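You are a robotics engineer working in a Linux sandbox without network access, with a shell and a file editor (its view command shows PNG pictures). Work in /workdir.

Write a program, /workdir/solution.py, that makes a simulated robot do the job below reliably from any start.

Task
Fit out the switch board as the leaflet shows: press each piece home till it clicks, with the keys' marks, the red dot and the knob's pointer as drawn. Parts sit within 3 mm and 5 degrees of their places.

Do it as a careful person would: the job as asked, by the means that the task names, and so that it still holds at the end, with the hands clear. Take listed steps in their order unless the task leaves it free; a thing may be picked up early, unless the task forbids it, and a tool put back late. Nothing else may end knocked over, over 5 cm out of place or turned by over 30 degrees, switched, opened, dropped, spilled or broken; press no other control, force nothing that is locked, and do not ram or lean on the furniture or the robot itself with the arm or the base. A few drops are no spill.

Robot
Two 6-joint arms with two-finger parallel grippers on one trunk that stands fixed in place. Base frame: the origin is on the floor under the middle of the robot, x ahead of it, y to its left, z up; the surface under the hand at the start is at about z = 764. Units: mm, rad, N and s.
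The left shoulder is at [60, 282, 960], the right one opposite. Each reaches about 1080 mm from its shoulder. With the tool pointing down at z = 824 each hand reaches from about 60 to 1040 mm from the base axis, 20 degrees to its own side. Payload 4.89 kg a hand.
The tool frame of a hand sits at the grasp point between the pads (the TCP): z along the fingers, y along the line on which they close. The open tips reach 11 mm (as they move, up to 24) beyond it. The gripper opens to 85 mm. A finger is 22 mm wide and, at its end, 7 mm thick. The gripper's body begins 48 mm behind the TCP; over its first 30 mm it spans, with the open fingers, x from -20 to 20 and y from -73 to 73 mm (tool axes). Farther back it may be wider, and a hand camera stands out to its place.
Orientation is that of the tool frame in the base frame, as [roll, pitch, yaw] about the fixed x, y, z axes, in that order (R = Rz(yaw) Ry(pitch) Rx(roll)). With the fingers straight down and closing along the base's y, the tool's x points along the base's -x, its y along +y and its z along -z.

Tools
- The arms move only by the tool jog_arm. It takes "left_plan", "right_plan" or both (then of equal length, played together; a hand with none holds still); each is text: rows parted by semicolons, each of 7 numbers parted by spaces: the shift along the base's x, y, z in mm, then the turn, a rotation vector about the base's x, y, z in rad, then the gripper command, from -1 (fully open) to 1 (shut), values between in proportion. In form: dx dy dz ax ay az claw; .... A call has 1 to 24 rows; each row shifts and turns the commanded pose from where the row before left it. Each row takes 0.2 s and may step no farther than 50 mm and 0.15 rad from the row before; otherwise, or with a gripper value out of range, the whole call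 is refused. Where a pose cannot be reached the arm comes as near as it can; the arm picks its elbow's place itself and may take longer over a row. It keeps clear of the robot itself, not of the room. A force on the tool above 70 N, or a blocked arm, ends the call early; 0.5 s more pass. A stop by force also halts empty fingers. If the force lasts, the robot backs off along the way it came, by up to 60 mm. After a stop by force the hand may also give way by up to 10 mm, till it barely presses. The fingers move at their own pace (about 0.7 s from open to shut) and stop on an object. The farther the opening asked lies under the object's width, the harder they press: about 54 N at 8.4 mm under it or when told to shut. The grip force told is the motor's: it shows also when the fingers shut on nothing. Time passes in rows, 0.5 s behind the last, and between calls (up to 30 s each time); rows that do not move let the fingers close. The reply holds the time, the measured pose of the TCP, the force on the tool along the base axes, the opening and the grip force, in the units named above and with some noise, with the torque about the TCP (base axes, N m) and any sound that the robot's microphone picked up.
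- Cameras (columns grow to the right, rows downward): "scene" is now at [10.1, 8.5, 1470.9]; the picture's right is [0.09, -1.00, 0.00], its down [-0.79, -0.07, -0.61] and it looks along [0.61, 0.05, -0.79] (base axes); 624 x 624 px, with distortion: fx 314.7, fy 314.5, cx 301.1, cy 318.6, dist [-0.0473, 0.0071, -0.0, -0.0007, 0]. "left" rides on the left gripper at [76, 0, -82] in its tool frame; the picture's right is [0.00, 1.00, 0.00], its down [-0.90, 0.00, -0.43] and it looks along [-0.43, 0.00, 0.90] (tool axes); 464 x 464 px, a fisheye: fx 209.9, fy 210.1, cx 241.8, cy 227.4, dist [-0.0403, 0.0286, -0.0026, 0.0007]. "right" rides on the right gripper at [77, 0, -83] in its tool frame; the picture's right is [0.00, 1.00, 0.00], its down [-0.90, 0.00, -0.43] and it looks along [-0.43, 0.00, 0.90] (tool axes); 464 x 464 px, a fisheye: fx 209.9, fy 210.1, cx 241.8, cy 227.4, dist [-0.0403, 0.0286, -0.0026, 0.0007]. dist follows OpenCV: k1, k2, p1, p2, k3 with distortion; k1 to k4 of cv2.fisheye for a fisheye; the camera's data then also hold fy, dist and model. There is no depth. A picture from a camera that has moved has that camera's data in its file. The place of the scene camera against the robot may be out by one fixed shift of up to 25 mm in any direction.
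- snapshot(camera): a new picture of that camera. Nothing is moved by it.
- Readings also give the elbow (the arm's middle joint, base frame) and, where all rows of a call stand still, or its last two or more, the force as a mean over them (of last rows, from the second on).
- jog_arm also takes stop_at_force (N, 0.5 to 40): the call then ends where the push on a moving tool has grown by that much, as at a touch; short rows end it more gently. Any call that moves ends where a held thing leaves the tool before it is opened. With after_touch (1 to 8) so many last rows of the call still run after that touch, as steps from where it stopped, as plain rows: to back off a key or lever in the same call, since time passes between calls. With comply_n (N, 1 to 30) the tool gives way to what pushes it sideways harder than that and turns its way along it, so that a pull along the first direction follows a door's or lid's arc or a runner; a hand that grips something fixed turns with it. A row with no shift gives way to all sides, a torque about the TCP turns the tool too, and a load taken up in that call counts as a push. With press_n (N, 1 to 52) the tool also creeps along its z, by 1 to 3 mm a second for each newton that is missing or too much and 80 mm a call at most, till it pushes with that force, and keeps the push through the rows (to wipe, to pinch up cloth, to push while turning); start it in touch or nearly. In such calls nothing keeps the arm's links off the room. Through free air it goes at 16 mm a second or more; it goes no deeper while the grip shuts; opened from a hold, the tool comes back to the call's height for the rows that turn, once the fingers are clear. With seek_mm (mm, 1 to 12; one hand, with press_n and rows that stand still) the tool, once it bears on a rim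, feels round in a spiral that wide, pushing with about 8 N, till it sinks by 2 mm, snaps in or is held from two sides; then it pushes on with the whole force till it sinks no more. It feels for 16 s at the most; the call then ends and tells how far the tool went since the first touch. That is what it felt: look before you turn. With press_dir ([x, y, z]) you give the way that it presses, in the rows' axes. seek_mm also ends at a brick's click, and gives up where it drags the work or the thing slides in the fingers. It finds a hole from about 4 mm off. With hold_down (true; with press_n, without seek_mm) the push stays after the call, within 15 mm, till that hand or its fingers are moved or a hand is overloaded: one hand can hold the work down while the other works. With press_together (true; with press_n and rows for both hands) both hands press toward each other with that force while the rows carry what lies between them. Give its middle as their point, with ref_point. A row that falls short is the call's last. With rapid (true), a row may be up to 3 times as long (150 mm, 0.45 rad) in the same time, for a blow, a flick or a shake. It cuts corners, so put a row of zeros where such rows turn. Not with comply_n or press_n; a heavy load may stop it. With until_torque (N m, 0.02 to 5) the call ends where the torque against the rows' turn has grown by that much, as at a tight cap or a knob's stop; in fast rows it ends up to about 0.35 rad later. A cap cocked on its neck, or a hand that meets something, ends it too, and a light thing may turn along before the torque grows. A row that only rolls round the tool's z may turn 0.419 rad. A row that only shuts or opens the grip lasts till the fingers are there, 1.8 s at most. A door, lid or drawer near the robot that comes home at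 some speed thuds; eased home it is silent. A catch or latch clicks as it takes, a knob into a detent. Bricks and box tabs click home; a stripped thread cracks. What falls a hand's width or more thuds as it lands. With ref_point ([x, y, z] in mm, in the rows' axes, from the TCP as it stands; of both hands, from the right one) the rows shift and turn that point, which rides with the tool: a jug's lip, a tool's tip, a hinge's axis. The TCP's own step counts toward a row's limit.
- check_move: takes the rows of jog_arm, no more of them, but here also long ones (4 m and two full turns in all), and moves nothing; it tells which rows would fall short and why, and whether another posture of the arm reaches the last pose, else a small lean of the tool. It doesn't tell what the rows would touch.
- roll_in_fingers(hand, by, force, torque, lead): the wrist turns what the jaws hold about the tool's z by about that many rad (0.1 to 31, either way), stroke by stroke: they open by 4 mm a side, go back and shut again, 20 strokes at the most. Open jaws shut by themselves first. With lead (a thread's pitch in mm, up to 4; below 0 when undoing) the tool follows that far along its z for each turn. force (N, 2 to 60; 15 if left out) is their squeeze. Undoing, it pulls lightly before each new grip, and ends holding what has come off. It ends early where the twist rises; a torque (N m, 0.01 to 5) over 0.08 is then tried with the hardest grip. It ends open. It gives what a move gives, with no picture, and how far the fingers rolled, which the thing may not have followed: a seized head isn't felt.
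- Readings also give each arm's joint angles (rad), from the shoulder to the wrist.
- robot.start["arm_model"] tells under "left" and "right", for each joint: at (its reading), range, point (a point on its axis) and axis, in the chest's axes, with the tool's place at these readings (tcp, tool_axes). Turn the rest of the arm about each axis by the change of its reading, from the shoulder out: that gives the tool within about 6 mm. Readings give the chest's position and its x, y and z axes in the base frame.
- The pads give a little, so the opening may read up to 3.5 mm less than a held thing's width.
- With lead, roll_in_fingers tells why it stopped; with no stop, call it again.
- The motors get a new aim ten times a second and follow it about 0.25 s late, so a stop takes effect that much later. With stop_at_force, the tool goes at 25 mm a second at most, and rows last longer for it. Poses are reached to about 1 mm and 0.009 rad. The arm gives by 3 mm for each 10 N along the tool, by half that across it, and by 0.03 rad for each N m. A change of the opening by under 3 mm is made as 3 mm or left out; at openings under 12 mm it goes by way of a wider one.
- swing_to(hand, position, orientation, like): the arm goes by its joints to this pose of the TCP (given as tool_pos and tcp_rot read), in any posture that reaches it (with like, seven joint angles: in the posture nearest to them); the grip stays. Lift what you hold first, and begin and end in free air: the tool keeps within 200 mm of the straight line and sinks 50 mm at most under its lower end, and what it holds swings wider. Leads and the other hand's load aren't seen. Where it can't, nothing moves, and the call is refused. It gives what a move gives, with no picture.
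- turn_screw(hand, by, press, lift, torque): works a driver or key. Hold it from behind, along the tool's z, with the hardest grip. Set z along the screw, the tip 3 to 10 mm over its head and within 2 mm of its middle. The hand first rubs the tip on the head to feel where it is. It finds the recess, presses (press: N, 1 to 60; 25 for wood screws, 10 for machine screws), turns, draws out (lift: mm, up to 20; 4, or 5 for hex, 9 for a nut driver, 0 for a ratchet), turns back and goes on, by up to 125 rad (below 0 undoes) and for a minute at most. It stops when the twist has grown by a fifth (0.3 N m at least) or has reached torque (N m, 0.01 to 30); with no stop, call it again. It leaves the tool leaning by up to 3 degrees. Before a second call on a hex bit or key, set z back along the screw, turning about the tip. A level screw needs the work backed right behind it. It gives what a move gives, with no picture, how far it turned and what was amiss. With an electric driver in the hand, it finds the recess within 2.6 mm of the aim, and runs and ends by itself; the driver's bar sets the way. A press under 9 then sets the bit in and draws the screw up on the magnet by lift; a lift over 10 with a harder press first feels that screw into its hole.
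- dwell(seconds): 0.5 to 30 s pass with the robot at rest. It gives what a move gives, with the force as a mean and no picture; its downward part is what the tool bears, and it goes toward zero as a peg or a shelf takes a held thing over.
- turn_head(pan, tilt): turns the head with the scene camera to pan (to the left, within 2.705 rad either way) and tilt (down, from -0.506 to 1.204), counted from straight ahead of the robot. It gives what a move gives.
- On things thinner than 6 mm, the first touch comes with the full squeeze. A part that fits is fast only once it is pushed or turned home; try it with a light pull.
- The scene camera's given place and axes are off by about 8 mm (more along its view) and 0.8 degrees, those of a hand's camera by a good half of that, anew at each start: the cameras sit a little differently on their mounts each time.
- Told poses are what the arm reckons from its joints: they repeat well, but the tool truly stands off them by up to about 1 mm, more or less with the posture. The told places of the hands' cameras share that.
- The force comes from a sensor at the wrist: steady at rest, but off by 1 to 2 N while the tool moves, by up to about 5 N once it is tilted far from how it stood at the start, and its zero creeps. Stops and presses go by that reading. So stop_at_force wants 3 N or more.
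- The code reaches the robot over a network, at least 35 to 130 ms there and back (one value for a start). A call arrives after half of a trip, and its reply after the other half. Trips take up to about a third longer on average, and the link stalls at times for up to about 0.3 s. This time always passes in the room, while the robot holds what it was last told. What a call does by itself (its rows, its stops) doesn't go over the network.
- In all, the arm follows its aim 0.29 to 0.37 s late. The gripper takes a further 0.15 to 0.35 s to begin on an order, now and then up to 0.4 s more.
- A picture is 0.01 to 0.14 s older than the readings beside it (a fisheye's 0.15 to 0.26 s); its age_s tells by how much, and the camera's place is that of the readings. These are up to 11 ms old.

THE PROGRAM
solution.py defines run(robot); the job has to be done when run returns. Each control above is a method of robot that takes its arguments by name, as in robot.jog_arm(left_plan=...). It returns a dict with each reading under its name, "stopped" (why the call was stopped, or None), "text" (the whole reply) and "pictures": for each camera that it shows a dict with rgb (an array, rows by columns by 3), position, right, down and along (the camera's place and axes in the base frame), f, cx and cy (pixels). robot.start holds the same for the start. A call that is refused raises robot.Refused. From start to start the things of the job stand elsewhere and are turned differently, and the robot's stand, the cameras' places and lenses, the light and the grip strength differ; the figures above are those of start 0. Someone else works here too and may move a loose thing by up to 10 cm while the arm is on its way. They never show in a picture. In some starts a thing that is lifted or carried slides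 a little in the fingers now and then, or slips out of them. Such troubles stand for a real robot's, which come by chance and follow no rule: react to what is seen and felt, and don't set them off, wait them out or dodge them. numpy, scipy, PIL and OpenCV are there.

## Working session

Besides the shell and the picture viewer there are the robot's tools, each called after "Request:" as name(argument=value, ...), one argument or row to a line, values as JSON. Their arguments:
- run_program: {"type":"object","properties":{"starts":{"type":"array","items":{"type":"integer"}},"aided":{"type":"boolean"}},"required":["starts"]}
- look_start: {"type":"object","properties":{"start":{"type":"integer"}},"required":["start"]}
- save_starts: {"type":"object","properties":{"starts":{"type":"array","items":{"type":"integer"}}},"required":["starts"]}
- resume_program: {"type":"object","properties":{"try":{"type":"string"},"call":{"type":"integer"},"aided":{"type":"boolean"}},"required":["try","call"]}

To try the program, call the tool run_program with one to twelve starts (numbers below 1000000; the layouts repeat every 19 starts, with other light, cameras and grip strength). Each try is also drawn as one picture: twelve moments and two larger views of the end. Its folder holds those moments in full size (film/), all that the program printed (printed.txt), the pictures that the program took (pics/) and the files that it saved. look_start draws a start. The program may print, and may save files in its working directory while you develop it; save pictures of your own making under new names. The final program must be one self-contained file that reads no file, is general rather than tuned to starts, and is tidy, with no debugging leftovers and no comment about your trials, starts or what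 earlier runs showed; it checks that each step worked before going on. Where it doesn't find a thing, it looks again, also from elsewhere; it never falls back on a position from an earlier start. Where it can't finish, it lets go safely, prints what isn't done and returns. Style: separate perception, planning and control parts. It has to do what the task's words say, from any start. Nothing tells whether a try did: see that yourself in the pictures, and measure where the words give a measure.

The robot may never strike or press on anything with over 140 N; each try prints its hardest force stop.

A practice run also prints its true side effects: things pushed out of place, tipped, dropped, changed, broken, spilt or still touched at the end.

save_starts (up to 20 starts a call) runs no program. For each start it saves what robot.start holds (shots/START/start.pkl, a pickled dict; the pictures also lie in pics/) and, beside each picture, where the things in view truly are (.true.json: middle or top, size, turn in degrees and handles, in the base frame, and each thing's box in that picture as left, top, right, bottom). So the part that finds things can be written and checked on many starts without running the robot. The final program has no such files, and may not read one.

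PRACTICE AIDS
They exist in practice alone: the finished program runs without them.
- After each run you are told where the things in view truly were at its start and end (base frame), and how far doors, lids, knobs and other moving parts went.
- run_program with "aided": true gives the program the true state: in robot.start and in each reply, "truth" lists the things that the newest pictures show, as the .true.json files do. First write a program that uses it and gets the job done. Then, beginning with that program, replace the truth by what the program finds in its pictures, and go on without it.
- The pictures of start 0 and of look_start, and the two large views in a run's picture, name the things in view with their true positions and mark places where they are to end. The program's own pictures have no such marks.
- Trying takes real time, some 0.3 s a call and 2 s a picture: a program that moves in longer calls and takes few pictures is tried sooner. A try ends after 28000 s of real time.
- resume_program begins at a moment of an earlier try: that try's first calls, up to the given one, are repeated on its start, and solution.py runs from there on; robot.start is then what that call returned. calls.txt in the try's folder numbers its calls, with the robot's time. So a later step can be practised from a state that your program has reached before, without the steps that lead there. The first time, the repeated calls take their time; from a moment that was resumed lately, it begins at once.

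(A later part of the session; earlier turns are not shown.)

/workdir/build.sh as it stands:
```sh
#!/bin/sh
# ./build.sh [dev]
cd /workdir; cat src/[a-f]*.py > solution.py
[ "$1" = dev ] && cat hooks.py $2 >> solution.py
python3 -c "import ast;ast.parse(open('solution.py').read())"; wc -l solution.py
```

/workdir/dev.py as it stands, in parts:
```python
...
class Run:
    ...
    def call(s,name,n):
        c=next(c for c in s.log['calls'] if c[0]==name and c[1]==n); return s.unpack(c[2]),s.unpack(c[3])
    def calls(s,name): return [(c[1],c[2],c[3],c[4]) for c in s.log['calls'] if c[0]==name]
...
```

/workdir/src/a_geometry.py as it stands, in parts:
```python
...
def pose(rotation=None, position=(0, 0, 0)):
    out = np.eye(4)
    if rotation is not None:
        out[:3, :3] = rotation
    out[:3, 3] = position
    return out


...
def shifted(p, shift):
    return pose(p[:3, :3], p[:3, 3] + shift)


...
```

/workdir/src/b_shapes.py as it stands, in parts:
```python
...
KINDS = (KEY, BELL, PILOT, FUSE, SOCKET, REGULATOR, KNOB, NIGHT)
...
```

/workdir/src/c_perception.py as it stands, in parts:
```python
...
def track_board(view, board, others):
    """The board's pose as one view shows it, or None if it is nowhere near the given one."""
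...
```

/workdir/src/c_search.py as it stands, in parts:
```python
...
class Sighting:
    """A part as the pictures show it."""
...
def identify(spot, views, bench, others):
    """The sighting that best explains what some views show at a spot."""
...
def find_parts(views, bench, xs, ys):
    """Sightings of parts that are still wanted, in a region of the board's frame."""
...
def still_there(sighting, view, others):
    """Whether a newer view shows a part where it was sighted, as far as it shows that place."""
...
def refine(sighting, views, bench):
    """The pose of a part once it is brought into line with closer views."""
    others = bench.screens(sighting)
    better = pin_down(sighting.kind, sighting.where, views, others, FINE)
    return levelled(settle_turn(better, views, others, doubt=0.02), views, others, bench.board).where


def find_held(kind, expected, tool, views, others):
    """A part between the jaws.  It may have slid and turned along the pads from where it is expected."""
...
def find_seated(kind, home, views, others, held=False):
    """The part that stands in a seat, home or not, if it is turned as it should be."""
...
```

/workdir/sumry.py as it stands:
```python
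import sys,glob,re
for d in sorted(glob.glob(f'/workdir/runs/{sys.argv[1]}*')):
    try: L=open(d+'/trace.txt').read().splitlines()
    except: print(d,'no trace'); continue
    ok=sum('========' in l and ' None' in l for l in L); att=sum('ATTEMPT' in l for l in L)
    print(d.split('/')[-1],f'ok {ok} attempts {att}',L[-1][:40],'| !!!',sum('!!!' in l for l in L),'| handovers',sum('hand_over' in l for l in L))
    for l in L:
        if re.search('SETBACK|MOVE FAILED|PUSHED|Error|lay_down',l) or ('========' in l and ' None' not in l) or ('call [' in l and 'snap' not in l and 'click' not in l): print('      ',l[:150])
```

```bash
cd /workdir
python3 t_plan.py 22 2>&1 | tail -12 | cut -c1-170; ./build.sh dev
```

```text
start 22
  piano switch    [128. 317. -28.] tilt 90 t0.2 L cost 2.02 w44/58 firm 0.96 skew 0.00 toollean 0.00 lean 1.57 -> w24 firm 0.60 room 11.0 look [  0. 140.  51.] cam[-1.  0
  piano switch    [110.  43. -28.] tilt 90 t0.5 L cost 2.34 w38/52 firm 0.85 skew 0.00 toollean 0.00 lean 1.57 -> w44 firm 0.61 room 5.4 look [  0. 140.  53.] cam[-0. -1.
  piano switch    [142. 238. -28.] tilt 90 t0.3 L cost 2.21 w38/52 firm 0.68 skew 0.00 toollean 0.00 lean 1.57 -> w44 firm 0.61 room 5.4 look [  0. 140.  53.] cam[-0. -1.
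  piano switch    [-177.  310.  -35.] tilt 109 t0.4 L cost 2.04 w38/52 firm 0.66 skew 0.00 toollean 0.00 lean 1.90 -> w44 firm 0.61 room 5.3 look [  0. 140.  53.] cam[-0.
  bell push       [-20. 239. -23.] tilt 0 t0.6 L cost 0.95 w44/58 firm 0.70 skew 0.00 toollean 0.00 lean 0.00 look [  -0. -142.   54.] cam[0. 1.] 0.0
  pilot lamp      [-106.  240.  -21.] tilt 2 t1.5 L cost 2.38 w21/35 firm 0.28 skew 0.00 toollean 0.03 lean 0.00 look [  48. -132.   49.] cam[-0.9  0.5] 0.0
  china fuse      [-20. 185. -21.] tilt 0 t0.4 L cost 0.70 w13/27 firm 0.93 skew 0.00 toollean 0.00 lean 0.00 look [  -3. -140.   47.] cam[-1.  0.] 0.0
  two-pin socket  [ 137. -273.  -24.] tilt 0 t0.6 R cost 0.45 w46/60 firm 0.99 skew 0.00 toollean 0.00 lean 0.00 look [  0. 151.  52.] cam[-0. -1.] 0.0
  fan regulator   [-174. -107.  -23.] tilt 18 t2.5 R cost 4.34 w46/60 firm 0.99 skew 0.00 toollean 0.04 lean 0.31 STAGE
  fan knob        [ 163. -210.  -31.] tilt 0 t0.4 R cost 1.60 w26/40 firm 0.50 skew 0.00 toollean 0.00 lean 0.00 look [-48. 132.  59.] cam[-0.5  0.9] 0.0
  night lamp      [-100. -299.  -28.] tilt 87 t1.2 R cost 2.42 w34/48 firm 0.98 skew 0.00 toollean 0.07 lean 1.57 -> w26 firm 0.34 room 6.0 look [   0. -140.   65.] cam[0
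2430 solution.py
```

Request:
run_program(
  starts=[44,48,50,51,52,53,54,55,56,57],
  aided=true,
)

```text
start 44: the program ran to its end; ended at 1178 s after 559 calls; force stops 0; side effects: none; picture: runs/014_start44/film.png
truly, at the start (base frame, mm): piano switch middle [828.0, 270.0, 784.0], turned 152.0 degrees; piano switch middle [809.0, -65.0, 784.0], turned 100.0 degrees; piano switch middle [847.0, 133.0, 784.0], turned 139.0 degrees; piano switch middle [518.0, 250.0, 781.0], turned -162.0 degrees; bell push middle [509.0, 187.0, 776.0], turned 175.0 degrees; china fuse middle [469.0, 77.0, 775.0], turned 149.0 degrees; pilot lamp middle [588.0, 210.0, 790.0], turned -90.0 degrees; fan regulator middle [835.0, -325.0, 791.0], turned -6.0 degrees; two-pin socket middle [570.0, -170.0, 788.0], turned -61.0 degrees; fan knob middle [679.0, -241.0, 781.0], turned 82.0 degrees; night lamp middle [821.0, -233.0, 784.0], turned -4.0 degrees; switch board middle [693.0, -30.0, 792.0], turned -90.0 degrees; switch parts board middle [693.0, -30.0, 776.0], turned -90.0 degrees; blue cloth middle [850.0, 445.0, 776.0], its own corners [[805.0, 493.0, 767.0], [801.0, 484.0, 773.0], [785.0, 474.0, 773.0], [803.0, 492.0, 785.0]], 29% lying open; rubber mallet middle [710.0, -500.0, 793.0], turned 6.0 degrees
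truly, at the end (base frame, mm): piano switch middle [728.0, 11.0, 813.0], turned -90.0 degrees; piano switch middle [728.0, -69.0, 813.0], turned -90.0 degrees; piano switch middle [728.0, 51.0, 813.0], turned -90.0 degrees; piano switch middle [728.0, -29.0, 813.0], turned -90.0 degrees; bell push middle [728.0, -109.0, 813.0], turned -90.0 degrees; china fuse middle [656.0, 59.0, 815.0], turned 90.0 degrees; pilot lamp middle [656.0, 19.0, 814.0], turned -100.0 degrees; fan regulator middle [656.0, -35.0, 815.0], turned -90.0 degrees; two-pin socket middle [656.0, -105.0, 813.0], turned -90.0 degrees; fan knob middle [656.0, -35.0, 832.0], turned -89.0 degrees; night lamp middle [656.0, -106.0, 844.0], turned 90.0 degrees; right tool box catch middle [688.0, -677.0, 896.0], turned to 0.0 degrees (shut 0.0, open 100.0); yellow t-shirt middle [412.0, -800.0, 786.0], its own corners (two of the hem, then the upper outer ends) [[361.0, -823.0, 767.0], [416.0, -794.0, 766.0], [444.0, -862.0, 765.0], [368.0, -685.0, 765.0]], the middle of its top edge [457.0, -765.0, 766.0], 22% lying open; clear screwdriver middle [633.0, 753.0, 770.0], turned -87.0 degrees; rubber mallet middle [710.0, -500.0, 793.0], turned 6.0 degrees
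truly, parts that move: right tool box catch turns from 0 (shut) to 100 (open) degrees: 0 at the start, 0 to 0 on the way, 0 at the end; spray bottle trigger turns from 0 (shut) to 20 (open) degrees: -0 at the start, -0 to -0 on the way, -0 at the end; left tool box catch turns from 0 (shut) to 100 (open) degrees: 0 at the start, 0 to 0 on the way, 0 at the end

start 48: the program ran to its end; ended at 972 s after 488 calls; force stops 0; side effects: none; picture: runs/014_start48/film.png
truly, at the start (base frame, mm): piano switch middle [871.0, 313.0, 784.0], turned -2.0 degrees; piano switch middle [818.0, 260.0, 789.0], turned 90.0 degrees; piano switch middle [856.0, 45.0, 784.0], turned 163.0 degrees; piano switch middle [723.0, 315.0, 789.0], turned 90.0 degrees; bell push middle [723.0, 260.0, 789.0], turned -90.0 degrees; china fuse middle [602.0, 6.0, 783.0], turned 127.0 degrees; pilot lamp middle [601.0, 298.0, 784.0], turned 127.0 degrees; fan regulator middle [852.0, -283.0, 791.0], turned 154.0 degrees; two-pin socket middle [648.0, -272.0, 788.0], turned 153.0 degrees; fan knob middle [592.0, -113.0, 781.0], turned -150.0 degrees; night lamp middle [653.0, -158.0, 784.0], turned 145.0 degrees; switch board middle [743.0, 20.0, 792.0], turned -90.0 degrees; switch parts board middle [743.0, 20.0, 776.0], turned -90.0 degrees
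truly, at the end (base frame, mm): piano switch middle [779.0, 20.0, 813.0], turned -90.0 degrees; piano switch middle [779.0, 60.0, 813.0], turned -90.0 degrees; piano switch middle [779.0, -20.0, 813.0], turned -90.0 degrees; piano switch middle [779.0, 100.0, 813.0], turned -90.0 degrees; bell push middle [779.0, -60.0, 813.0], turned -90.0 degrees; china fuse middle [707.0, 108.0, 815.0], turned 90.0 degrees; pilot lamp middle [707.0, 68.0, 814.0], turned 72.0 degrees; fan regulator middle [707.0, 14.0, 815.0], turned -90.0 degrees; two-pin socket middle [707.0, -56.0, 813.0], turned 90.0 degrees; fan knob middle [707.0, 14.0, 832.0], turned -89.0 degrees; night lamp middle [707.0, -56.0, 844.0], turned -90.0 degrees; right tool box catch middle [738.0, -627.0, 896.0], turned to 0.0 degrees (shut 0.0, open 100.0); yellow t-shirt middle [462.0, -750.0, 786.0], its own corners (two of the hem, then the upper outer ends) [[411.0, -773.0, 767.0], [466.0, -744.0, 766.0], [494.0, -812.0, 765.0], [418.0, -635.0, 765.0]], the middle of its top edge [507.0, -715.0, 766.0], 22% lying open
truly, parts that move: right tool box catch turns from 0 (shut) to 100 (open) degrees: 0 at the start, 0 to 0 on the way, 0 at the end; spray bottle trigger turns from 0 (shut) to 20 (open) degrees: -0 at the start, -0 to -0 on the way, -0 at the end

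start 50: the program ran to its end; ended at 918 s after 472 calls; force stops 0; side effects: none; picture: runs/014_start50/film.png
truly, at the start (base frame, mm): piano switch middle [802.0, 274.0, 784.0], turned 15.0 degrees; piano switch middle [761.0, 8.0, 784.0], turned -142.0 degrees; piano switch middle [765.0, -96.0, 784.0], turned -53.0 degrees; piano switch middle [623.0, 265.0, 789.0], turned 90.0 degrees; bell push middle [462.0, 189.0, 780.0], turned -139.0 degrees; china fuse middle [445.0, 84.0, 775.0], turned -72.0 degrees; pilot lamp middle [538.0, 210.0, 790.0], turned -90.0 degrees; fan regulator middle [535.0, -204.0, 791.0], turned -24.0 degrees; two-pin socket middle [623.0, -315.0, 788.0], turned -90.0 degrees; fan knob middle [515.0, -95.0, 781.0], turned -135.0 degrees; night lamp middle [519.0, -138.0, 784.0], turned -2.0 degrees; rubber mallet middle [660.0, -500.0, 793.0], turned 6.0 degrees; spray bottle trigger middle [967.0, -566.0, 989.0], turned to -0.0 degrees (shut 0.0, open 20.0); blue cloth middle [800.0, 445.0, 776.0], its own corners [[755.0, 493.0, 767.0], [751.0, 484.0, 773.0], [735.0, 474.0, 773.0], [753.0, 492.0, 785.0]], 29% lying open; right tool box catch middle [638.0, -677.0, 896.0], turned to 0.0 degrees (shut 0.0, open 100.0); switch board middle [643.0, -30.0, 792.0], turned -90.0 degrees
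truly, at the end (base frame, mm): piano switch middle [680.0, 10.0, 813.0], turned -89.0 degrees; piano switch middle [680.0, -70.0, 813.0], turned -90.0 degrees; piano switch middle [680.0, -30.0, 813.0], turned -89.0 degrees; piano switch middle [679.0, 50.0, 813.0], turned -90.0 degrees; bell push middle [680.0, -110.0, 813.0], turned -89.0 degrees; china fuse middle [607.0, 58.0, 815.0], turned 90.0 degrees; pilot lamp middle [608.0, 18.0, 814.0], turned -91.0 degrees; fan regulator middle [608.0, -36.0, 815.0], turned -90.0 degrees; two-pin socket middle [608.0, -106.0, 813.0], turned -90.0 degrees; fan knob middle [608.0, -36.0, 832.0], turned -88.0 degrees; night lamp middle [608.0, -106.0, 844.0], turned 90.0 degrees; right tool box catch middle [638.0, -677.0, 896.0], turned to 0.0 degrees (shut 0.0, open 100.0); rubber mallet middle [660.0, -500.0, 793.0], turned 6.0 degrees; clear screwdriver middle [583.0, 753.0, 770.0], turned -87.0 degrees; yellow t-shirt middle [362.0, -800.0, 786.0], its own corners (two of the hem, then the upper outer ends) [[311.0, -823.0, 767.0], [366.0, -794.0, 766.0], [394.0, -862.0, 765.0], [318.0, -685.0, 765.0]], the middle of its top edge [407.0, -765.0, 766.0], 22% lying open; blue cloth middle [800.0, 445.0, 776.0], its own corners [[755.0, 493.0, 767.0], [751.0, 484.0, 773.0], [735.0, 474.0, 773.0], [753.0, 492.0, 785.0]], 29% lying open
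truly, parts that move: spray bottle trigger turns from 0 (shut) to 20 (open) degrees: -0 at the start, -0 to -0 on the way, -0 at the end; right tool box catch turns from 0 (shut) to 100 (open) degrees: 0 at the start, 0 to 0 on the way, 0 at the end; left tool box catch turns from 0 (shut) to 100 (open) degrees: 0 at the start, 0 to 0 on the way, 0 at the end

start 51: the program ran to its end; ended at 1002 s after 532 calls; force stops 0; side effects: none; picture: runs/014_start51/film.png
truly, at the start (base frame, mm): piano switch middle [768.0, 215.0, 789.0], turned -90.0 degrees; piano switch middle [850.0, 113.0, 784.0], turned 28.0 degrees; piano switch middle [838.0, 34.0, 784.0], turned -109.0 degrees; piano switch middle [673.0, 215.0, 789.0], turned 90.0 degrees; bell push middle [850.0, 197.0, 784.0], turned 143.0 degrees; china fuse middle [507.0, -15.0, 775.0], turned 171.0 degrees; pilot lamp middle [573.0, -136.0, 785.0], turned -168.0 degrees; fan regulator middle [869.0, -339.0, 788.0], turned 4.0 degrees; two-pin socket middle [570.0, -307.0, 788.0], turned -31.0 degrees; fan knob middle [522.0, -164.0, 779.0], turned -40.0 degrees; night lamp middle [550.0, -233.0, 784.0], turned 132.0 degrees; switch board middle [693.0, -80.0, 792.0], turned -90.0 degrees; switch parts board middle [693.0, -80.0, 776.0], turned -90.0 degrees
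truly, at the end (base frame, mm): piano switch middle [729.0, -40.0, 813.0], turned -90.0 degrees; piano switch middle [729.0, -120.0, 813.0], turned -89.0 degrees; piano switch middle [729.0, -80.0, 813.0], turned -90.0 degrees; piano switch middle [729.0, 0.0, 813.0], turned -90.0 degrees; bell push middle [729.0, -160.0, 813.0], turned -90.0 degrees; china fuse middle [657.0, 8.0, 815.0], turned -89.0 degrees; pilot lamp middle [657.0, -32.0, 814.0], turned -151.0 degrees; fan regulator middle [657.0, -86.0, 815.0], turned -90.0 degrees; two-pin socket middle [657.0, -156.0, 813.0], turned -90.0 degrees; fan knob middle [657.0, -86.0, 832.0], turned -90.0 degrees; night lamp middle [657.0, -157.0, 844.0], turned -90.0 degrees; clear screwdriver middle [633.0, 703.0, 770.0], turned -87.0 degrees; right tool box catch middle [688.0, -727.0, 896.0], turned to 0.0 degrees (shut 0.0, open 100.0); rubber mallet middle [710.0, -550.0, 793.0], turned 6.0 degrees; white side panel middle [802.0, 657.0, 871.0], turned -77.0 degrees
truly, parts that move: right tool box catch turns from 0 (shut) to 100 (open) degrees: 0 at the start, 0 to 0 on the way, 0 at the end; spray bottle trigger turns from 0 (shut) to 20 (open) degrees: -0 at the start, -0 to -0 on the way, -0 at the end; left tool box catch turns from 0 (shut) to 100 (open) degrees: 0 at the start, 0 to 0 on the way, 0 at the end

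start 52: the program ran to its end; ended at 942 s after 478 calls; force stops 0; side effects: none; picture: runs/014_start52/film.png
truly, at the start (base frame, mm): piano switch middle [818.0, 315.0, 789.0], turned -90.0 degrees; piano switch middle [868.0, 67.0, 784.0], turned 144.0 degrees; piano switch middle [851.0, -107.0, 784.0], turned 4.0 degrees; piano switch middle [723.0, 315.0, 789.0], turned 90.0 degrees; bell push middle [907.0, 277.0, 784.0], turned 179.0 degrees; china fuse middle [597.0, -3.0, 783.0], turned 77.0 degrees; pilot lamp middle [591.0, 311.0, 784.0], turned -22.0 degrees; fan regulator middle [817.0, -281.0, 791.0], turned 90.0 degrees; two-pin socket middle [609.0, -101.0, 788.0], turned -37.0 degrees; fan knob middle [568.0, -248.0, 778.0], turned 91.0 degrees; night lamp middle [867.0, -269.0, 784.0], turned 88.0 degrees; switch board middle [743.0, 20.0, 792.0], turned -90.0 degrees; switch parts board middle [743.0, 20.0, 776.0], turned -90.0 degrees
truly, at the end (base frame, mm): piano switch middle [779.0, 60.0, 813.0], turned -90.0 degrees; piano switch middle [779.0, -20.0, 813.0], turned -90.0 degrees; piano switch middle [779.0, 20.0, 813.0], turned -90.0 degrees; piano switch middle [779.0, 100.0, 813.0], turned -90.0 degrees; bell push middle [779.0, -60.0, 813.0], turned -90.0 degrees; china fuse middle [707.0, 108.0, 815.0], turned -89.0 degrees; pilot lamp middle [707.0, 68.0, 814.0], turned 120.0 degrees; fan regulator middle [707.0, 14.0, 815.0], turned -90.0 degrees; two-pin socket middle [707.0, -56.0, 813.0], turned -90.0 degrees; fan knob middle [707.0, 14.0, 832.0], turned -89.0 degrees; night lamp middle [707.0, -56.0, 844.0], turned -90.0 degrees; right tool box catch middle [738.0, -627.0, 896.0], turned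 to 0.0 degrees (shut 0.0, open 100.0); yellow t-shirt middle [462.0, -750.0, 786.0], its own corners (two of the hem, then the upper outer ends) [[411.0, -773.0, 767.0], [466.0, -744.0, 766.0], [494.0, -812.0, 765.0], [418.0, -635.0, 765.0]], the middle of its top edge [507.0, -715.0, 766.0], 22% lying open
truly, parts that move: right tool box catch turns from 0 (shut) to 100 (open) degrees: 0 at the start, 0 to 0 on the way, 0 at the end; spray bottle trigger turns from 0 (shut) to 20 (open) degrees: -0 at the start, -0 to -0 on the way, -0 at the end; left tool box catch turns from 0 (shut) to 100 (open) degrees: 0 at the start, 0 to 0 on the way, 0 at the end

start 53: the program ran to its end; ended at 1024 s after 492 calls; force stops 0; side effects: none; picture: runs/014_start53/film.png
truly, at the start (base frame, mm): piano switch middle [843.0, 243.0, 784.0], turned -173.0 degrees; piano switch middle [837.0, 90.0, 784.0], turned 38.0 degrees; piano switch middle [740.0, -191.0, 784.0], turned -128.0 degrees; piano switch middle [513.0, 201.0, 780.0], turned 180.0 degrees; bell push middle [673.0, 210.0, 789.0], turned -90.0 degrees; china fuse middle [540.0, 107.0, 783.0], turned -85.0 degrees; pilot lamp middle [504.0, 258.0, 776.0], turned -155.0 degrees; fan regulator middle [532.0, -170.0, 791.0], turned 122.0 degrees; two-pin socket middle [830.0, -261.0, 788.0], turned -67.0 degrees; fan knob middle [580.0, -87.0, 781.0], turned 117.0 degrees; night lamp middle [807.0, -329.0, 784.0], turned -35.0 degrees; switch board middle [693.0, -30.0, 792.0], turned -90.0 degrees
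truly, at the end (base frame, mm): piano switch middle [729.0, 51.0, 813.0], turned -90.0 degrees; piano switch middle [729.0, 11.0, 813.0], turned -90.0 degrees; piano switch middle [729.0, -29.0, 813.0], turned -90.0 degrees; piano switch middle [729.0, -69.0, 813.0], turned -90.0 degrees; bell push middle [729.0, -109.0, 813.0], turned -90.0 degrees; china fuse middle [657.0, 59.0, 815.0], turned 90.0 degrees; pilot lamp middle [657.0, 19.0, 814.0], turned 39.0 degrees; fan regulator middle [657.0, -35.0, 815.0], turned -90.0 degrees; two-pin socket middle [657.0, -105.0, 813.0], turned -90.0 degrees; fan knob middle [657.0, -35.0, 832.0], turned -90.0 degrees; night lamp middle [657.0, -105.0, 844.0], turned -90.0 degrees; yellow t-shirt middle [412.0, -800.0, 786.0], its own corners (two of the hem, then the upper outer ends) [[361.0, -823.0, 767.0], [416.0, -794.0, 766.0], [444.0, -862.0, 765.0], [368.0, -685.0, 765.0]], the middle of its top edge [457.0, -765.0, 766.0], 22% lying open; clear screwdriver middle [633.0, 753.0, 770.0], turned -87.0 degrees; rubber mallet middle [710.0, -500.0, 793.0], turned 6.0 degrees
truly, parts that move: right tool box catch turns from 0 (shut) to 100 (open) degrees: 0 at the start, 0 to 0 on the way, 0 at the end; spray bottle trigger turns from 0 (shut) to 20 (open) degrees: -0 at the start, -0 to -0 on the way, -0 at the end; left tool box catch turns from 0 (shut) to 100 (open) degrees: 0 at the start, 0 to 0 on the way, 0 at the end

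start 54: the program ran to its end; ended at 956 s after 491 calls; force stops 0; side effects: none; picture: runs/014_start54/film.png
truly, at the start (base frame, mm): piano switch middle [895.0, 398.0, 784.0], turned 171.0 degrees; piano switch middle [884.0, 327.0, 784.0], turned 55.0 degrees; piano switch middle [818.0, 305.0, 789.0], turned -90.0 degrees; piano switch middle [723.0, 415.0, 789.0], turned 90.0 degrees; bell push middle [570.0, 378.0, 782.0], turned 150.0 degrees; china fuse middle [628.0, 147.0, 783.0], turned -91.0 degrees; pilot lamp middle [638.0, 360.0, 790.0], turned -90.0 degrees; fan regulator middle [653.0, -47.0, 791.0], turned -106.0 degrees; two-pin socket middle [598.0, 62.0, 788.0], turned 30.0 degrees; fan knob middle [587.0, -46.0, 781.0], turned -52.0 degrees; night lamp middle [790.0, -83.0, 784.0], turned -59.0 degrees; switch board middle [743.0, 120.0, 792.0], turned -90.0 degrees; switch parts board middle [743.0, 120.0, 776.0], turned -90.0 degrees; blue cloth middle [900.0, 595.0, 776.0], its own corners [[855.0, 643.0, 767.0], [851.0, 634.0, 773.0], [835.0, 624.0, 773.0], [853.0, 642.0, 785.0]], 29% lying open
truly, at the end (base frame, mm): piano switch middle [780.0, 118.0, 813.0], turned -90.0 degrees; piano switch middle [780.0, 78.0, 813.0], turned -90.0 degrees; piano switch middle [780.0, 158.0, 813.0], turned -90.0 degrees; piano switch middle [780.0, 198.0, 813.0], turned -89.0 degrees; bell push middle [780.0, 38.0, 813.0], turned -90.0 degrees; china fuse middle [708.0, 206.0, 815.0], turned -90.0 degrees; pilot lamp middle [708.0, 166.0, 814.0], turned -83.0 degrees; fan regulator middle [708.0, 112.0, 815.0], turned -90.0 degrees; two-pin socket middle [708.0, 42.0, 813.0], turned 90.0 degrees; fan knob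 middle [708.0, 112.0, 832.0], turned -88.0 degrees; night lamp middle [708.0, 42.0, 844.0], turned 90.0 degrees; yellow t-shirt middle [462.0, -650.0, 786.0], its own corners (two of the hem, then the upper outer ends) [[411.0, -673.0, 767.0], [466.0, -644.0, 766.0], [494.0, -712.0, 765.0], [418.0, -535.0, 765.0]], the middle of its top edge [507.0, -615.0, 766.0], 22% lying open; right tool box catch middle [738.0, -527.0, 896.0], turned to 0.0 degrees (shut 0.0, open 100.0)
truly, parts that move: right tool box catch turns from 0 (shut) to 100 (open) degrees: 0 at the start, 0 to 0 on the way, 0 at the end; spray bottle trigger turns from 0 (shut) to 20 (open) degrees: -0 at the start, -0 to -0 on the way, -0 at the end

start 55: the program ran to its end; ended at 987 s after 510 calls; force stops 0; side effects: none; picture: runs/014_start55/film.png
truly, at the start (base frame, mm): piano switch middle [786.0, 288.0, 784.0], turned -43.0 degrees; piano switch middle [784.0, 178.0, 784.0], turned -159.0 degrees; piano switch middle [801.0, -99.0, 784.0], turned 175.0 degrees; piano switch middle [623.0, 315.0, 789.0], turned 90.0 degrees; bell push middle [623.0, 260.0, 789.0], turned -90.0 degrees; china fuse middle [414.0, 174.0, 775.0], turned -174.0 degrees; pilot lamp middle [494.0, -41.0, 785.0], turned 24.0 degrees; fan regulator middle [787.0, -183.0, 791.0], turned 119.0 degrees; two-pin socket middle [719.0, -285.0, 788.0], turned -160.0 degrees; fan knob middle [571.0, -140.0, 781.0], turned -52.0 degrees; night lamp middle [467.0, -172.0, 781.0], turned -119.0 degrees; switch board middle [643.0, 20.0, 792.0], turned -90.0 degrees; switch parts board middle [643.0, 20.0, 776.0], turned -90.0 degrees; rubber mallet middle [660.0, -450.0, 793.0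], turned 6.0 degrees; right tool box catch middle [638.0, -627.0, 896.0], turned to 0.0 degrees (shut 0.0, open 100.0)
truly, at the end (base frame, mm): piano switch middle [679.0, 61.0, 813.0], turned -90.0 degrees; piano switch middle [679.0, -19.0, 813.0], turned -89.0 degrees; piano switch middle [679.0, 21.0, 813.0], turned -89.0 degrees; piano switch middle [679.0, 101.0, 813.0], turned -90.0 degrees; bell push middle [680.0, -59.0, 813.0], turned -90.0 degrees; china fuse middle [607.0, 108.0, 815.0], turned 91.0 degrees; pilot lamp middle [607.0, 68.0, 814.0], turned -94.0 degrees; fan regulator middle [607.0, 14.0, 815.0], turned -90.0 degrees; two-pin socket middle [608.0, -56.0, 813.0], turned -89.0 degrees; fan knob middle [607.0, 14.0, 832.0], turned -90.0 degrees; night lamp middle [608.0, -56.0, 844.0], turned 91.0 degrees; right tool box catch middle [638.0, -627.0, 896.0], turned to 0.0 degrees (shut 0.0, open 100.0); rubber mallet middle [660.0, -450.0, 793.0], turned 6.0 degrees; yellow t-shirt middle [362.0, -750.0, 786.0], its own corners (two of the hem, then the upper outer ends) [[311.0, -773.0, 767.0], [366.0, -744.0, 766.0], [394.0, -812.0, 765.0], [318.0, -635.0, 765.0]], the middle of its top edge [407.0, -715.0, 766.0], 22% lying open; blue cloth middle [800.0, 495.0, 776.0], its own corners [[755.0, 543.0, 767.0], [751.0, 534.0, 773.0], [735.0, 524.0, 773.0], [753.0, 542.0, 785.0]], 29% lying open; tool box lid middle [750.0, -737.0, 930.0], turned to -0.0 degrees (shut 0.0, open 105.0)
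truly, parts that move: right tool box catch turns from 0 (shut) to 100 (open) degrees: 0 at the start, 0 to 0 on the way, 0 at the end; tool box lid turns from 0 (shut) to 105 (open) degrees: -0 at the start, -0 to -0 on the way, -0 at the end; spray bottle trigger turns from 0 (shut) to 20 (open) degrees: -0 at the start, -0 to -0 on the way, -0 at the end; left tool box catch turns from 0 (shut) to 100 (open) degrees: 0 at the start, 0 to 0 on the way, 0 at the end

start 56: the program ran to its end; ended at 1114 s after 552 calls; force stops 0; side effects: none; picture: runs/014_start56/film.png
truly, at the start (base frame, mm): piano switch middle [768.0, 265.0, 789.0], turned -90.0 degrees; piano switch middle [832.0, 7.0, 784.0], turned 73.0 degrees; piano switch middle [842.0, 68.0, 784.0], turned -118.0 degrees; piano switch middle [852.0, 250.0, 784.0], turned 58.0 degrees; bell push middle [673.0, 210.0, 789.0], turned -90.0 degrees; china fuse middle [516.0, 42.0, 780.0], turned 172.0 degrees; pilot lamp middle [531.0, 205.0, 785.0], turned 95.0 degrees; fan regulator middle [761.0, -327.0, 791.0], turned 78.0 degrees; two-pin socket middle [550.0, -182.0, 788.0], turned -179.0 degrees; fan knob middle [570.0, -97.0, 781.0], turned -70.0 degrees; night lamp middle [857.0, -289.0, 784.0], turned -137.0 degrees; switch board middle [693.0, -30.0, 792.0], turned -90.0 degrees; switch parts board middle [693.0, -30.0, 776.0], turned -90.0 degrees
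truly, at the end (base frame, mm): piano switch middle [729.0, 50.0, 813.0], turned -90.0 degrees; piano switch middle [729.0, -70.0, 813.0], turned -90.0 degrees; piano switch middle [729.0, -30.0, 813.0], turned -90.0 degrees; piano switch middle [729.0, 10.0, 813.0], turned -90.0 degrees; bell push middle [729.0, -110.0, 813.0], turned -90.0 degrees; china fuse middle [657.0, 58.0, 815.0], turned 89.0 degrees; pilot lamp middle [657.0, 18.0, 814.0], turned 83.0 degrees; fan regulator middle [657.0, -36.0, 815.0], turned -90.0 degrees; two-pin socket middle [657.0, -106.0, 813.0], turned 90.0 degrees; fan knob middle [657.0, -36.0, 832.0], turned -89.0 degrees; night lamp middle [657.0, -106.0, 844.0], turned -90.0 degrees; right tool box catch middle [688.0, -677.0, 896.0], turned to 0.0 degrees (shut 0.0, open 100.0); yellow t-shirt middle [412.0, -800.0, 786.0], its own corners (two of the hem, then the upper outer ends) [[361.0, -823.0, 767.0], [416.0, -794.0, 766.0], [444.0, -862.0, 765.0], [368.0, -685.0, 765.0]], the middle of its top edge [457.0, -765.0, 766.0], 22% lying open; clear screwdriver middle [633.0, 753.0, 770.0], turned -87.0 degrees; rubber mallet middle [710.0, -500.0, 793.0], turned 6.0 degrees
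truly, parts that move: right tool box catch turns from 0 (shut) to 100 (open) degrees: 0 at the start, 0 to 0 on the way, 0 at the end; spray bottle trigger turns from 0 (shut) to 20 (open) degrees: -0 at the start, -0 to -0 on the way, -0 at the end; left tool box catch turns from 0 (shut) to 100 (open) degrees: 0 at the start, 0 to 0 on the way, 0 at the end

start 57: the program ran to its end; ended at 924 s after 476 calls; force stops 0; side effects: none; picture: runs/014_start57/film.png
truly, at the start (base frame, mm): piano switch middle [818.0, 315.0, 789.0], turned -90.0 degrees; piano switch middle [752.0, 158.0, 784.0], turned 90.0 degrees; piano switch middle [870.0, -108.0, 784.0], turned 115.0 degrees; piano switch middle [562.0, 301.0, 780.0], turned -173.0 degrees; bell push middle [723.0, 260.0, 789.0], turned -90.0 degrees; china fuse middle [588.0, 38.0, 783.0], turned 111.0 degrees; pilot lamp middle [898.0, 279.0, 785.0], turned -48.0 degrees; fan regulator middle [620.0, -53.0, 791.0], turned 12.0 degrees; two-pin socket middle [877.0, -197.0, 788.0], turned 100.0 degrees; fan knob middle [690.0, -133.0, 781.0], turned -105.0 degrees; night lamp middle [823.0, -225.0, 802.0], turned -90.0 degrees; switch board middle [743.0, 20.0, 792.0], turned -90.0 degrees; switch parts board middle [743.0, 20.0, 776.0], turned -90.0 degrees; rubber mallet middle [760.0, -450.0, 793.0], turned 6.0 degrees
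truly, at the end (base frame, mm): piano switch middle [779.0, 100.0, 813.0], turned -90.0 degrees; piano switch middle [779.0, -20.0, 813.0], turned -90.0 degrees; piano switch middle [779.0, 20.0, 813.0], turned -91.0 degrees; piano switch middle [779.0, 60.0, 813.0], turned -90.0 degrees; bell push middle [779.0, -60.0, 813.0], turned -90.0 degrees; china fuse middle [707.0, 108.0, 815.0], turned 90.0 degrees; pilot lamp middle [707.0, 68.0, 814.0], turned 73.0 degrees; fan regulator middle [707.0, 14.0, 815.0], turned -90.0 degrees; two-pin socket middle [707.0, -56.0, 813.0], turned 90.0 degrees; fan knob middle [707.0, 14.0, 832.0], turned -90.0 degrees; night lamp middle [707.0, -56.0, 844.0], turned -90.0 degrees; right tool box catch middle [738.0, -627.0, 896.0], turned to 0.0 degrees (shut 0.0, open 100.0); yellow t-shirt middle [462.0, -750.0, 786.0], its own corners (two of the hem, then the upper outer ends) [[411.0, -773.0, 767.0], [466.0, -744.0, 766.0], [494.0, -812.0, 765.0], [418.0, -635.0, 765.0]], the middle of its top edge [507.0, -715.0, 766.0], 22% lying open
truly, parts that move: right tool box catch turns from 0 (shut) to 100 (open) degrees: 0 at the start, 0 to 0 on the way, 0 at the end; spray bottle trigger turns from 0 (shut) to 20 (open) degrees: -0 at the start, -0 to -0 on the way, -0 at the end
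```

```bash
cd /workdir; cp -r src src_v2; python3 sumry.py 014 | awk '{k=$0; sub(/\[[^]]*\]/,"",k); if(k!=p) print; p=k}' | head -70; grep -H '!!!' runs/014_start*/trace.txt | sed 's#runs/014_##; s#/trace.txt##' | cut -c1-190
```

```text
014_start44 ok 11 attempts 12 [1178 #559] cpu 84.915367372 | !!! 2 | handovers 7
       [ 443 #210] SETBACK the other hand cannot take it None
       [ 471 #220] lay_down at [467.5 -90.6 776.9] (0.1s)
       [1152 #549] push_in PUSHED (0.1s)
014_start48 ok 11 attempts 11 [ 972 #488] cpu 72.112863863 | !!! 0 | handovers 5
       [ 669 #340] push_in PUSHED (0.0s)
014_start50 ok 11 attempts 11 [ 918 #472] cpu 76.036102779 | !!! 0 | handovers 6
014_start51 ok 11 attempts 13 [1002 #532] cpu 87.213781298 | !!! 0 | handovers 6
       [ 400 #216] SETBACK it has moved [849.9 197.  784.5]
       [ 757 #406] SETBACK the other hand cannot take it None
       [ 776 #413] lay_down at [ 413.5 -140.6  785.7] (0.0s)
014_start52 ok 11 attempts 11 [ 942 #478] cpu 68.812418456 | !!! 0 | handovers 6
014_start53 ok 11 attempts 11 [1024 #492] cpu 72.820666353 | !!! 0 | handovers 7
014_start54 ok 11 attempts 12 [ 956 #491] cpu 93.536546708 | !!! 0 | handovers 5
       [ 250 #128] SETBACK the other hand cannot take it None
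       [ 272 #136] lay_down at [517.1 176.9 777.1] (0.1s)
014_start55 ok 11 attempts 13 [ 987 #510] cpu 82.574966837 | !!! 2 | handovers 6
       [ 351 #182] SETBACK it has moved [784.5 178.  784.5]
       [ 533 #277] SETBACK it is not where it was [494.2 -41.6 784.5]
014_start56 ok 11 attempts 12 [1114 #552] cpu 90.094628708 | !!! 0 | handovers 6
       [ 751 #377] push_in PUSHED (0.0s)
       [ 863 #430] call [] stopped in row 6 (right hand): the held thing left the tool; the commanded pose is now the measured one (0.0s)
       [ 865 #431] SETBACK the part slipped out of the fingers [ 762.4 -325.8  833.3]
       [ 865 #431] MOVE FAILED right [ 762.4 -325.8  833.3] -> [ 762.6 -325.9  832.9] z [   0.   -0. -100.] x [-20. -98.   0.] [ 0.   0.1 -0. ] [-0.1  0.7  1
       [ 866 #432] call [] stopped in row 3 (right hand): the held thing left the tool; the commanded pose is now the measured one (0.0s)
014_start57 ok 11 attempts 11 [ 924 #476] cpu 74.76695808 | !!! 1 | handovers 5
       [ 675 #348] push_in PUSHED (0.0s)
start44:        bell push [507.8 186.3 776.7] tilt90 yaw-94 m1424 f1.42 s0.62 l0.01 k0.00 ERR[-1.2 -0.7  0.7] t10 y0 !!!
start44:        pilot lamp [587.9 210.  791.8] tilt6 yaw9 m576 f1.02 s0.71 l0.00 k0.00 ERR[-0.1  0.   1.8] t6 y0 !!! (2.1s)
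start55:        fan knob [ 530.3 -124.6  778.7] tilt87 yaw-148 m348 f0.90 s0.55 l0.00 k0.00 ERR[-40.7  15.4  -2.3] t87 y174 !!! (0.5s)
start55:        china fuse [413.1 174.  773.5] tilt95 yaw97 m1769 f1.85 s0.57 l0.01 k0.00 ERR[-0.9  0.  -1.5] t5 y0 !!! (0.7s)
start57:        fan knob [ 690.2 -133.5  781.6] tilt0 yaw-10 m882 f1.26 s0.63 l0.01 k0.33 ERR[ 0.2 -0.5  0.6] t0 y5 !!!
```

```bash
cd /workdir && awk '/ATTEMPT pilot/{p=1} /hand_over/{p=0} p' runs/014_start55/trace.txt | grep -v "track_board\|lookout" | cut -c1-170 | head -22; echo; awk '/ATTEMPT night/{p=1} p' runs/014_start44/trace.txt | grep -v "track_board\|lookout" | cut -c1-190 | tail -24;  grep -h "find_seated night" runs/014*/trace.txt | sed 's/.* s0/s0/' | tr '\n' ';' | sed 's/ l0.[0-9]* k0.00//g; s/(0.1s)//g'
```

```text
[ 520 #270] ATTEMPT pilot lamp
[ 520 #270] pick pilot lamp [494.2 -41.6 784.5] R cost3.09 w18/32 firm0.45 skew0.00 lean1.57 toollean0.00 at[488.2 -27.8 800.3] (0.3s)
[ 533 #277] find_parts :
        fan knob [ 530.3 -124.6  778.7] tilt87 yaw-148 m348 f0.90 s0.55 l0.00 k0.00 ERR[-40.7  15.4  -2.3] t87 y174 !!! (0.5s)
[ 533 #277] SETBACK it is not where it was [494.2 -41.6 784.5]
[ 553 #289] find_parts :
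        night lamp [ 468.1 -173.2  780.9] tilt106 yaw3 m1480 f1.43 s0.60 l0.01 k0.00 ERR[ 1.1 -1.2 -0.1] t1 y0
        fan knob [ 571.4 -141.   781. ] tilt0 yaw37 m915 f1.22 s0.71 l0.00 k0.33 ERR[ 0.4 -1.  -0. ] t0 y-1
        pilot lamp [ 529.1 -123.2  784.9] tilt101 yaw44 m493 f0.83 s0.67 l0.01 k0.00 ERR[ 0.1 -0.2 -0.1] t1 y0 (1.9s)
[ 553 #289] ATTEMPT pilot lamp
[ 553 #289] pick pilot lamp [ 529.1 -123.2  784.9] R cost3.45 w18/28 firm0.30 skew0.00 lean1.76 toollean0.00 at[ 522.6 -104.8  799.4] (0.3s)
[ 560 #293] find_parts :
        night lamp [ 467.9 -173.9  780.1] tilt108 yaw-4 m1461 f1.56 s0.53 l0.00 k0.00 ERR[ 0.9 -1.9 -0.9] t3 y0
        fan knob [ 571.3 -140.6  781. ] tilt0 yaw35 m1025 f1.36 s0.69 l0.00 k0.36 ERR[ 0.3 -0.6 -0. ] t0 y-3
        pilot lamp [ 529. -123.  785.] tilt101 yaw40 m454 f0.88 s0.54 l0.01 k0.00 ERR[-0.  0. -0.] t1 y0 (1.2s)
[ 560 #293] pick pilot lamp [ 529. -123.  785.] R cost3.38 w18/28 firm0.32 skew0.00 lean1.76 toollean0.00 at[ 522.5 -104.6  799.5] (0.2s)
[ 569 #296] feel right touch=False off [-0.5 -0.1  0.6] F[ 0.2 -0.2  0.7] (0.0s)
[ 569 #297] refine [-0.   0.1  0.4] [-1.7  3.2  0.8] ERR[-0.   0.1  0.4] t0 y0 (0.0s)
[ 571 #298] feel right touch=False off [ 0.2  0.9 -0.9] F[ 0.1 -0.1  0.5] (0.0s)
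[ 575 #299] feel right touch=False off [0.9 0.5 1. ] F[-0.5  0.7  0.6] (0.0s)
[ 576 #300] shut right gap 17.6 F[0.  0.3 0.7] (0.0s)
[ 591 #306] feel right touch=False off [-0.4  0.7 -0.2] F[-0.2  0.9  0.7] (0.0s)

[1102 #522] find_held night lamp [ 655.  -107.2  890.8] tilt1 yaw-0 m899 f1.20 s0.60 l0.00 k0.00 ERR[ 0.  -1.2  0.8] t1 y1 slid [-0.5 -0.  -0.3] [ 0.6 -1.3 -0.1] (0.2s)
[1102 #522] line_up home [ 656.4 -107.1  856.2] lean 1.3 (0.7s)
[1106 #523] feel left touch=False off [-0.7 -0.8 -0.4] F[-0.6  1.3  1.7] (0.0s)
[1108 #524] feel left touch=True off [-0.1 -0.7  6.5] F[-1.   0.1  1.3] (0.0s)
[1110 #525] press 24 {'comply_n': 6} [ 655.9 -108.1  857. ] F[-3.6  1.1 21.5] gap25.2 (0.0s)
[1112 #526] press 33 {'comply_n': 6} [ 656.3 -107.9  853.2] F[-6.1  2.6 31.7] gap25.2 (0.0s)
[1114 #527] press 42 {'comply_n': 6} [ 656.3 -108.   853.1] F[-5.1  3.8 40.8] gap25.2 (0.0s)
[1116 #528] press 52 {'comply_n': 6} [ 656.3 -107.9  853.1] F[-3.7  2.4 51.6] gap25.2 (0.0s)
[1118 #529] press 12 {} [ 656.  -107.6  853.1] F[ 2.9 -3.4 11.9] gap25.2 (0.0s)
[1119 #530] press 2 {} [ 655.8 -107.4  853.1] F[ 2.6 -2.5  1.2] gap25.2 (0.0s)
[1119 #532] find_seated night lamp [ 656.3 -105.8  846.3] tilt0 yaw-0 m765 f1.14 s0.53 l0.00 k0.00 ERR[0.3 0.2 1.3] t-1 y-0 off [-0.2 -0.1  1.5] (0.1s)
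[1126 #537] find_seated night lamp [ 656.1 -106.1  845.6] tilt0 yaw0 m1046 f1.33 s0.70 l0.00 k0.00 ERR[ 0.1 -0.1  0.6] t-1 y0 off [-0.2 -0.1  1.1] (0.1s)
[1141 #543] feel left touch=False off [-0.4 -0.   0.3] F[-1.   1.9  1.3] (0.0s)
[1143 #544] feel left touch=True off [-0.1 -0.1 19.4] F[-0.3  2.   1.6] (0.0s)
[1145 #545] press 24 {'comply_n': 3} [ 657.4 -106.7  897.9] F[-1.7  2.7 25.2] gap0.0 (0.0s)
[1146 #546] call ['heard: snap'] None (0.0s)
[1146 #546] press 33 {'comply_n': 3} [ 657.1 -106.   897.3] F[-2.6  4.9 32.2] gap0.0 (0.0s)
[1148 #547] press 12 {} [ 656.8 -105.9  897.4] F[-0.6  2.4 12.1] gap0.0 (0.0s)
[1150 #548] press 2 {} [ 656.  -105.6  897.3] F[-0.5  1.4  1.4] gap0.0 (0.0s)
[1152 #549] push_in PUSHED (0.1s)
[1169 #554] feel left touch=False off [0.7 1.3 0.2] F[-1.7  2.2  0.9] (0.0s)
[1169 #556] find_seated night lamp [ 656.4 -106.4  844.8] tilt0 yaw-0 m929 f1.21 s0.61 l0.00 k0.00 ERR[ 0.4 -0.4  0.8] t-1 y-0 off [ 0.2 -0.  -0.4] (0.1s)
[1169 #556] fill ======== night lamp None (6.7s)
[1178 #559] cpu 84.915367372
s0.53 ERR[0.3 0.2 1.3] t-1 y-0 off [-0.2 -0.1  1.5] ;s0.70 ERR[ 0.1 -0.1  0.6] t-1 y0 off [-0.2 -0.1  1.1] ;s0.61 ERR[ 0.4 -0.4  0.8] t-1 y-0 off [ 0.2 -0.  -0.4] ;s0.66 ERR[-0.3 -0.3  0.1] t0 y0 off [-0.1  0.  -0.7] ;s0.74 ERR[-0.  -0.5 -0.3] t0 y0 off [-0.1  0.1 -0.9] ;s0.63 ERR[0.8 0.1 1.6] t-2 y0 off [ 0.1 -0.2  0.5] ;s0.69 ERR[ 0.4  0.5 -0.2] t0 y0 off [-0.   0.  -0.4] ;s0.65 ERR[0.9 0.5 1.3] t-1 y-0 off [0.1 0.  0.1] ;s0.70 ERR[-0.2  0.2  0.4] t-1 y0 off [-0.1 -0.   0.2] ;s0.65 ERR[-0.2 -0.1  1.1] t-1 y-0 off [-0.1 -0.2  0.3] ;s0.71 ERR[ 0.9 -0.7 -0.3] t0 y0 off [-0.1 -0.1 -0.8] ;s0.69 ERR[-0.1 -0.2  0.6] t-1 y0 off [ 0.4  0.1 -0.8] ;
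```

```bash
cd /workdir && cat > t_a.py <<'E'
from dev import *
import traceback, warnings
warnings.simplefilter('error')
R=Run('014_start55'); n=[c[0] for c in R.calls('find_held')][3]
(k,e,tool,views,others),r=R.call('find_held',n); B=views[0].bench
for kind in KINDS:
  for name,w in (('behind',shifted(e,600*Z)),('far',shifted(e,2000*X)),('inbox',shifted(B.board,-30*Z)),('eye',pose(None,views[0].eye)),('ok',e)):
    for fn in (lambda:find_held(kind,w,tool,views,others),lambda:find_seated(kind,w,views,others),lambda:refine(Sighting(kind,w),views,B),lambda:still_there(Sighting(kind,w),views[0],others),
               lambda:identify(w[:3,3],views,B,others),lambda:track_board(views[0],w,others)):
        try: fn()
        except Exception as x: print(kind.name,name,repr(x)[:80],traceback.extract_tb(x.__traceback__)[-1][1:3],traceback.extract_tb(x.__traceback__)[2][2])
print(find_parts([],B,(-100,100),(-100,100)),find_parts(views[:1],B,(-100,100),(-100,100)))
E
python3 t_a.py 2>&1 | tail -20
```

```text
Exception ignored in: <_io.FileIO name='/workdir/runs/014_start55/log.pkl' mode='rb' closefd=True>
Traceback (most recent call last):
  File "/workdir/dev.py", line 17, in __init__
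    s.dir=glob.glob(f'/workdir/runs/{name}')[0]; s.log=pickle.load(open(s.dir+'/log.pkl','rb')); s.cache={}
ResourceWarning: unclosed file <_io.BufferedReader name='/workdir/runs/014_start55/log.pkl'>
Exception ignored in: <_io.FileIO name='/workdir/runs/014_start55/pics/179_right.json' mode='rb' closefd=True>
Traceback (most recent call last):
  File "/workdir/dev.py", line 21, in view
    e=s.log['views'][i]; f=s.files[i]; assert f.endswith(e['side']); pic=json.load(open(f+'.json')); pic['rgb']=cv2.imread(f+'.png')[...,::-1]
ResourceWarning: unclosed file <_io.TextIOWrapper name='/workdir/runs/014_start55/pics/179_right.json' mode='r' encoding='UTF-8'>
Exception ignored in: <_io.FileIO name='/workdir/runs/014_start55/pics/180_left.json' mode='rb' closefd=True>
Traceback (most recent call last):
  File "/workdir/dev.py", line 21, in view
    e=s.log['views'][i]; f=s.files[i]; assert f.endswith(e['side']); pic=json.load(open(f+'.json')); pic['rgb']=cv2.imread(f+'.png')[...,::-1]
ResourceWarning: unclosed file <_io.TextIOWrapper name='/workdir/runs/014_start55/pics/180_left.json' mode='r' encoding='UTF-8'>
[] []
```

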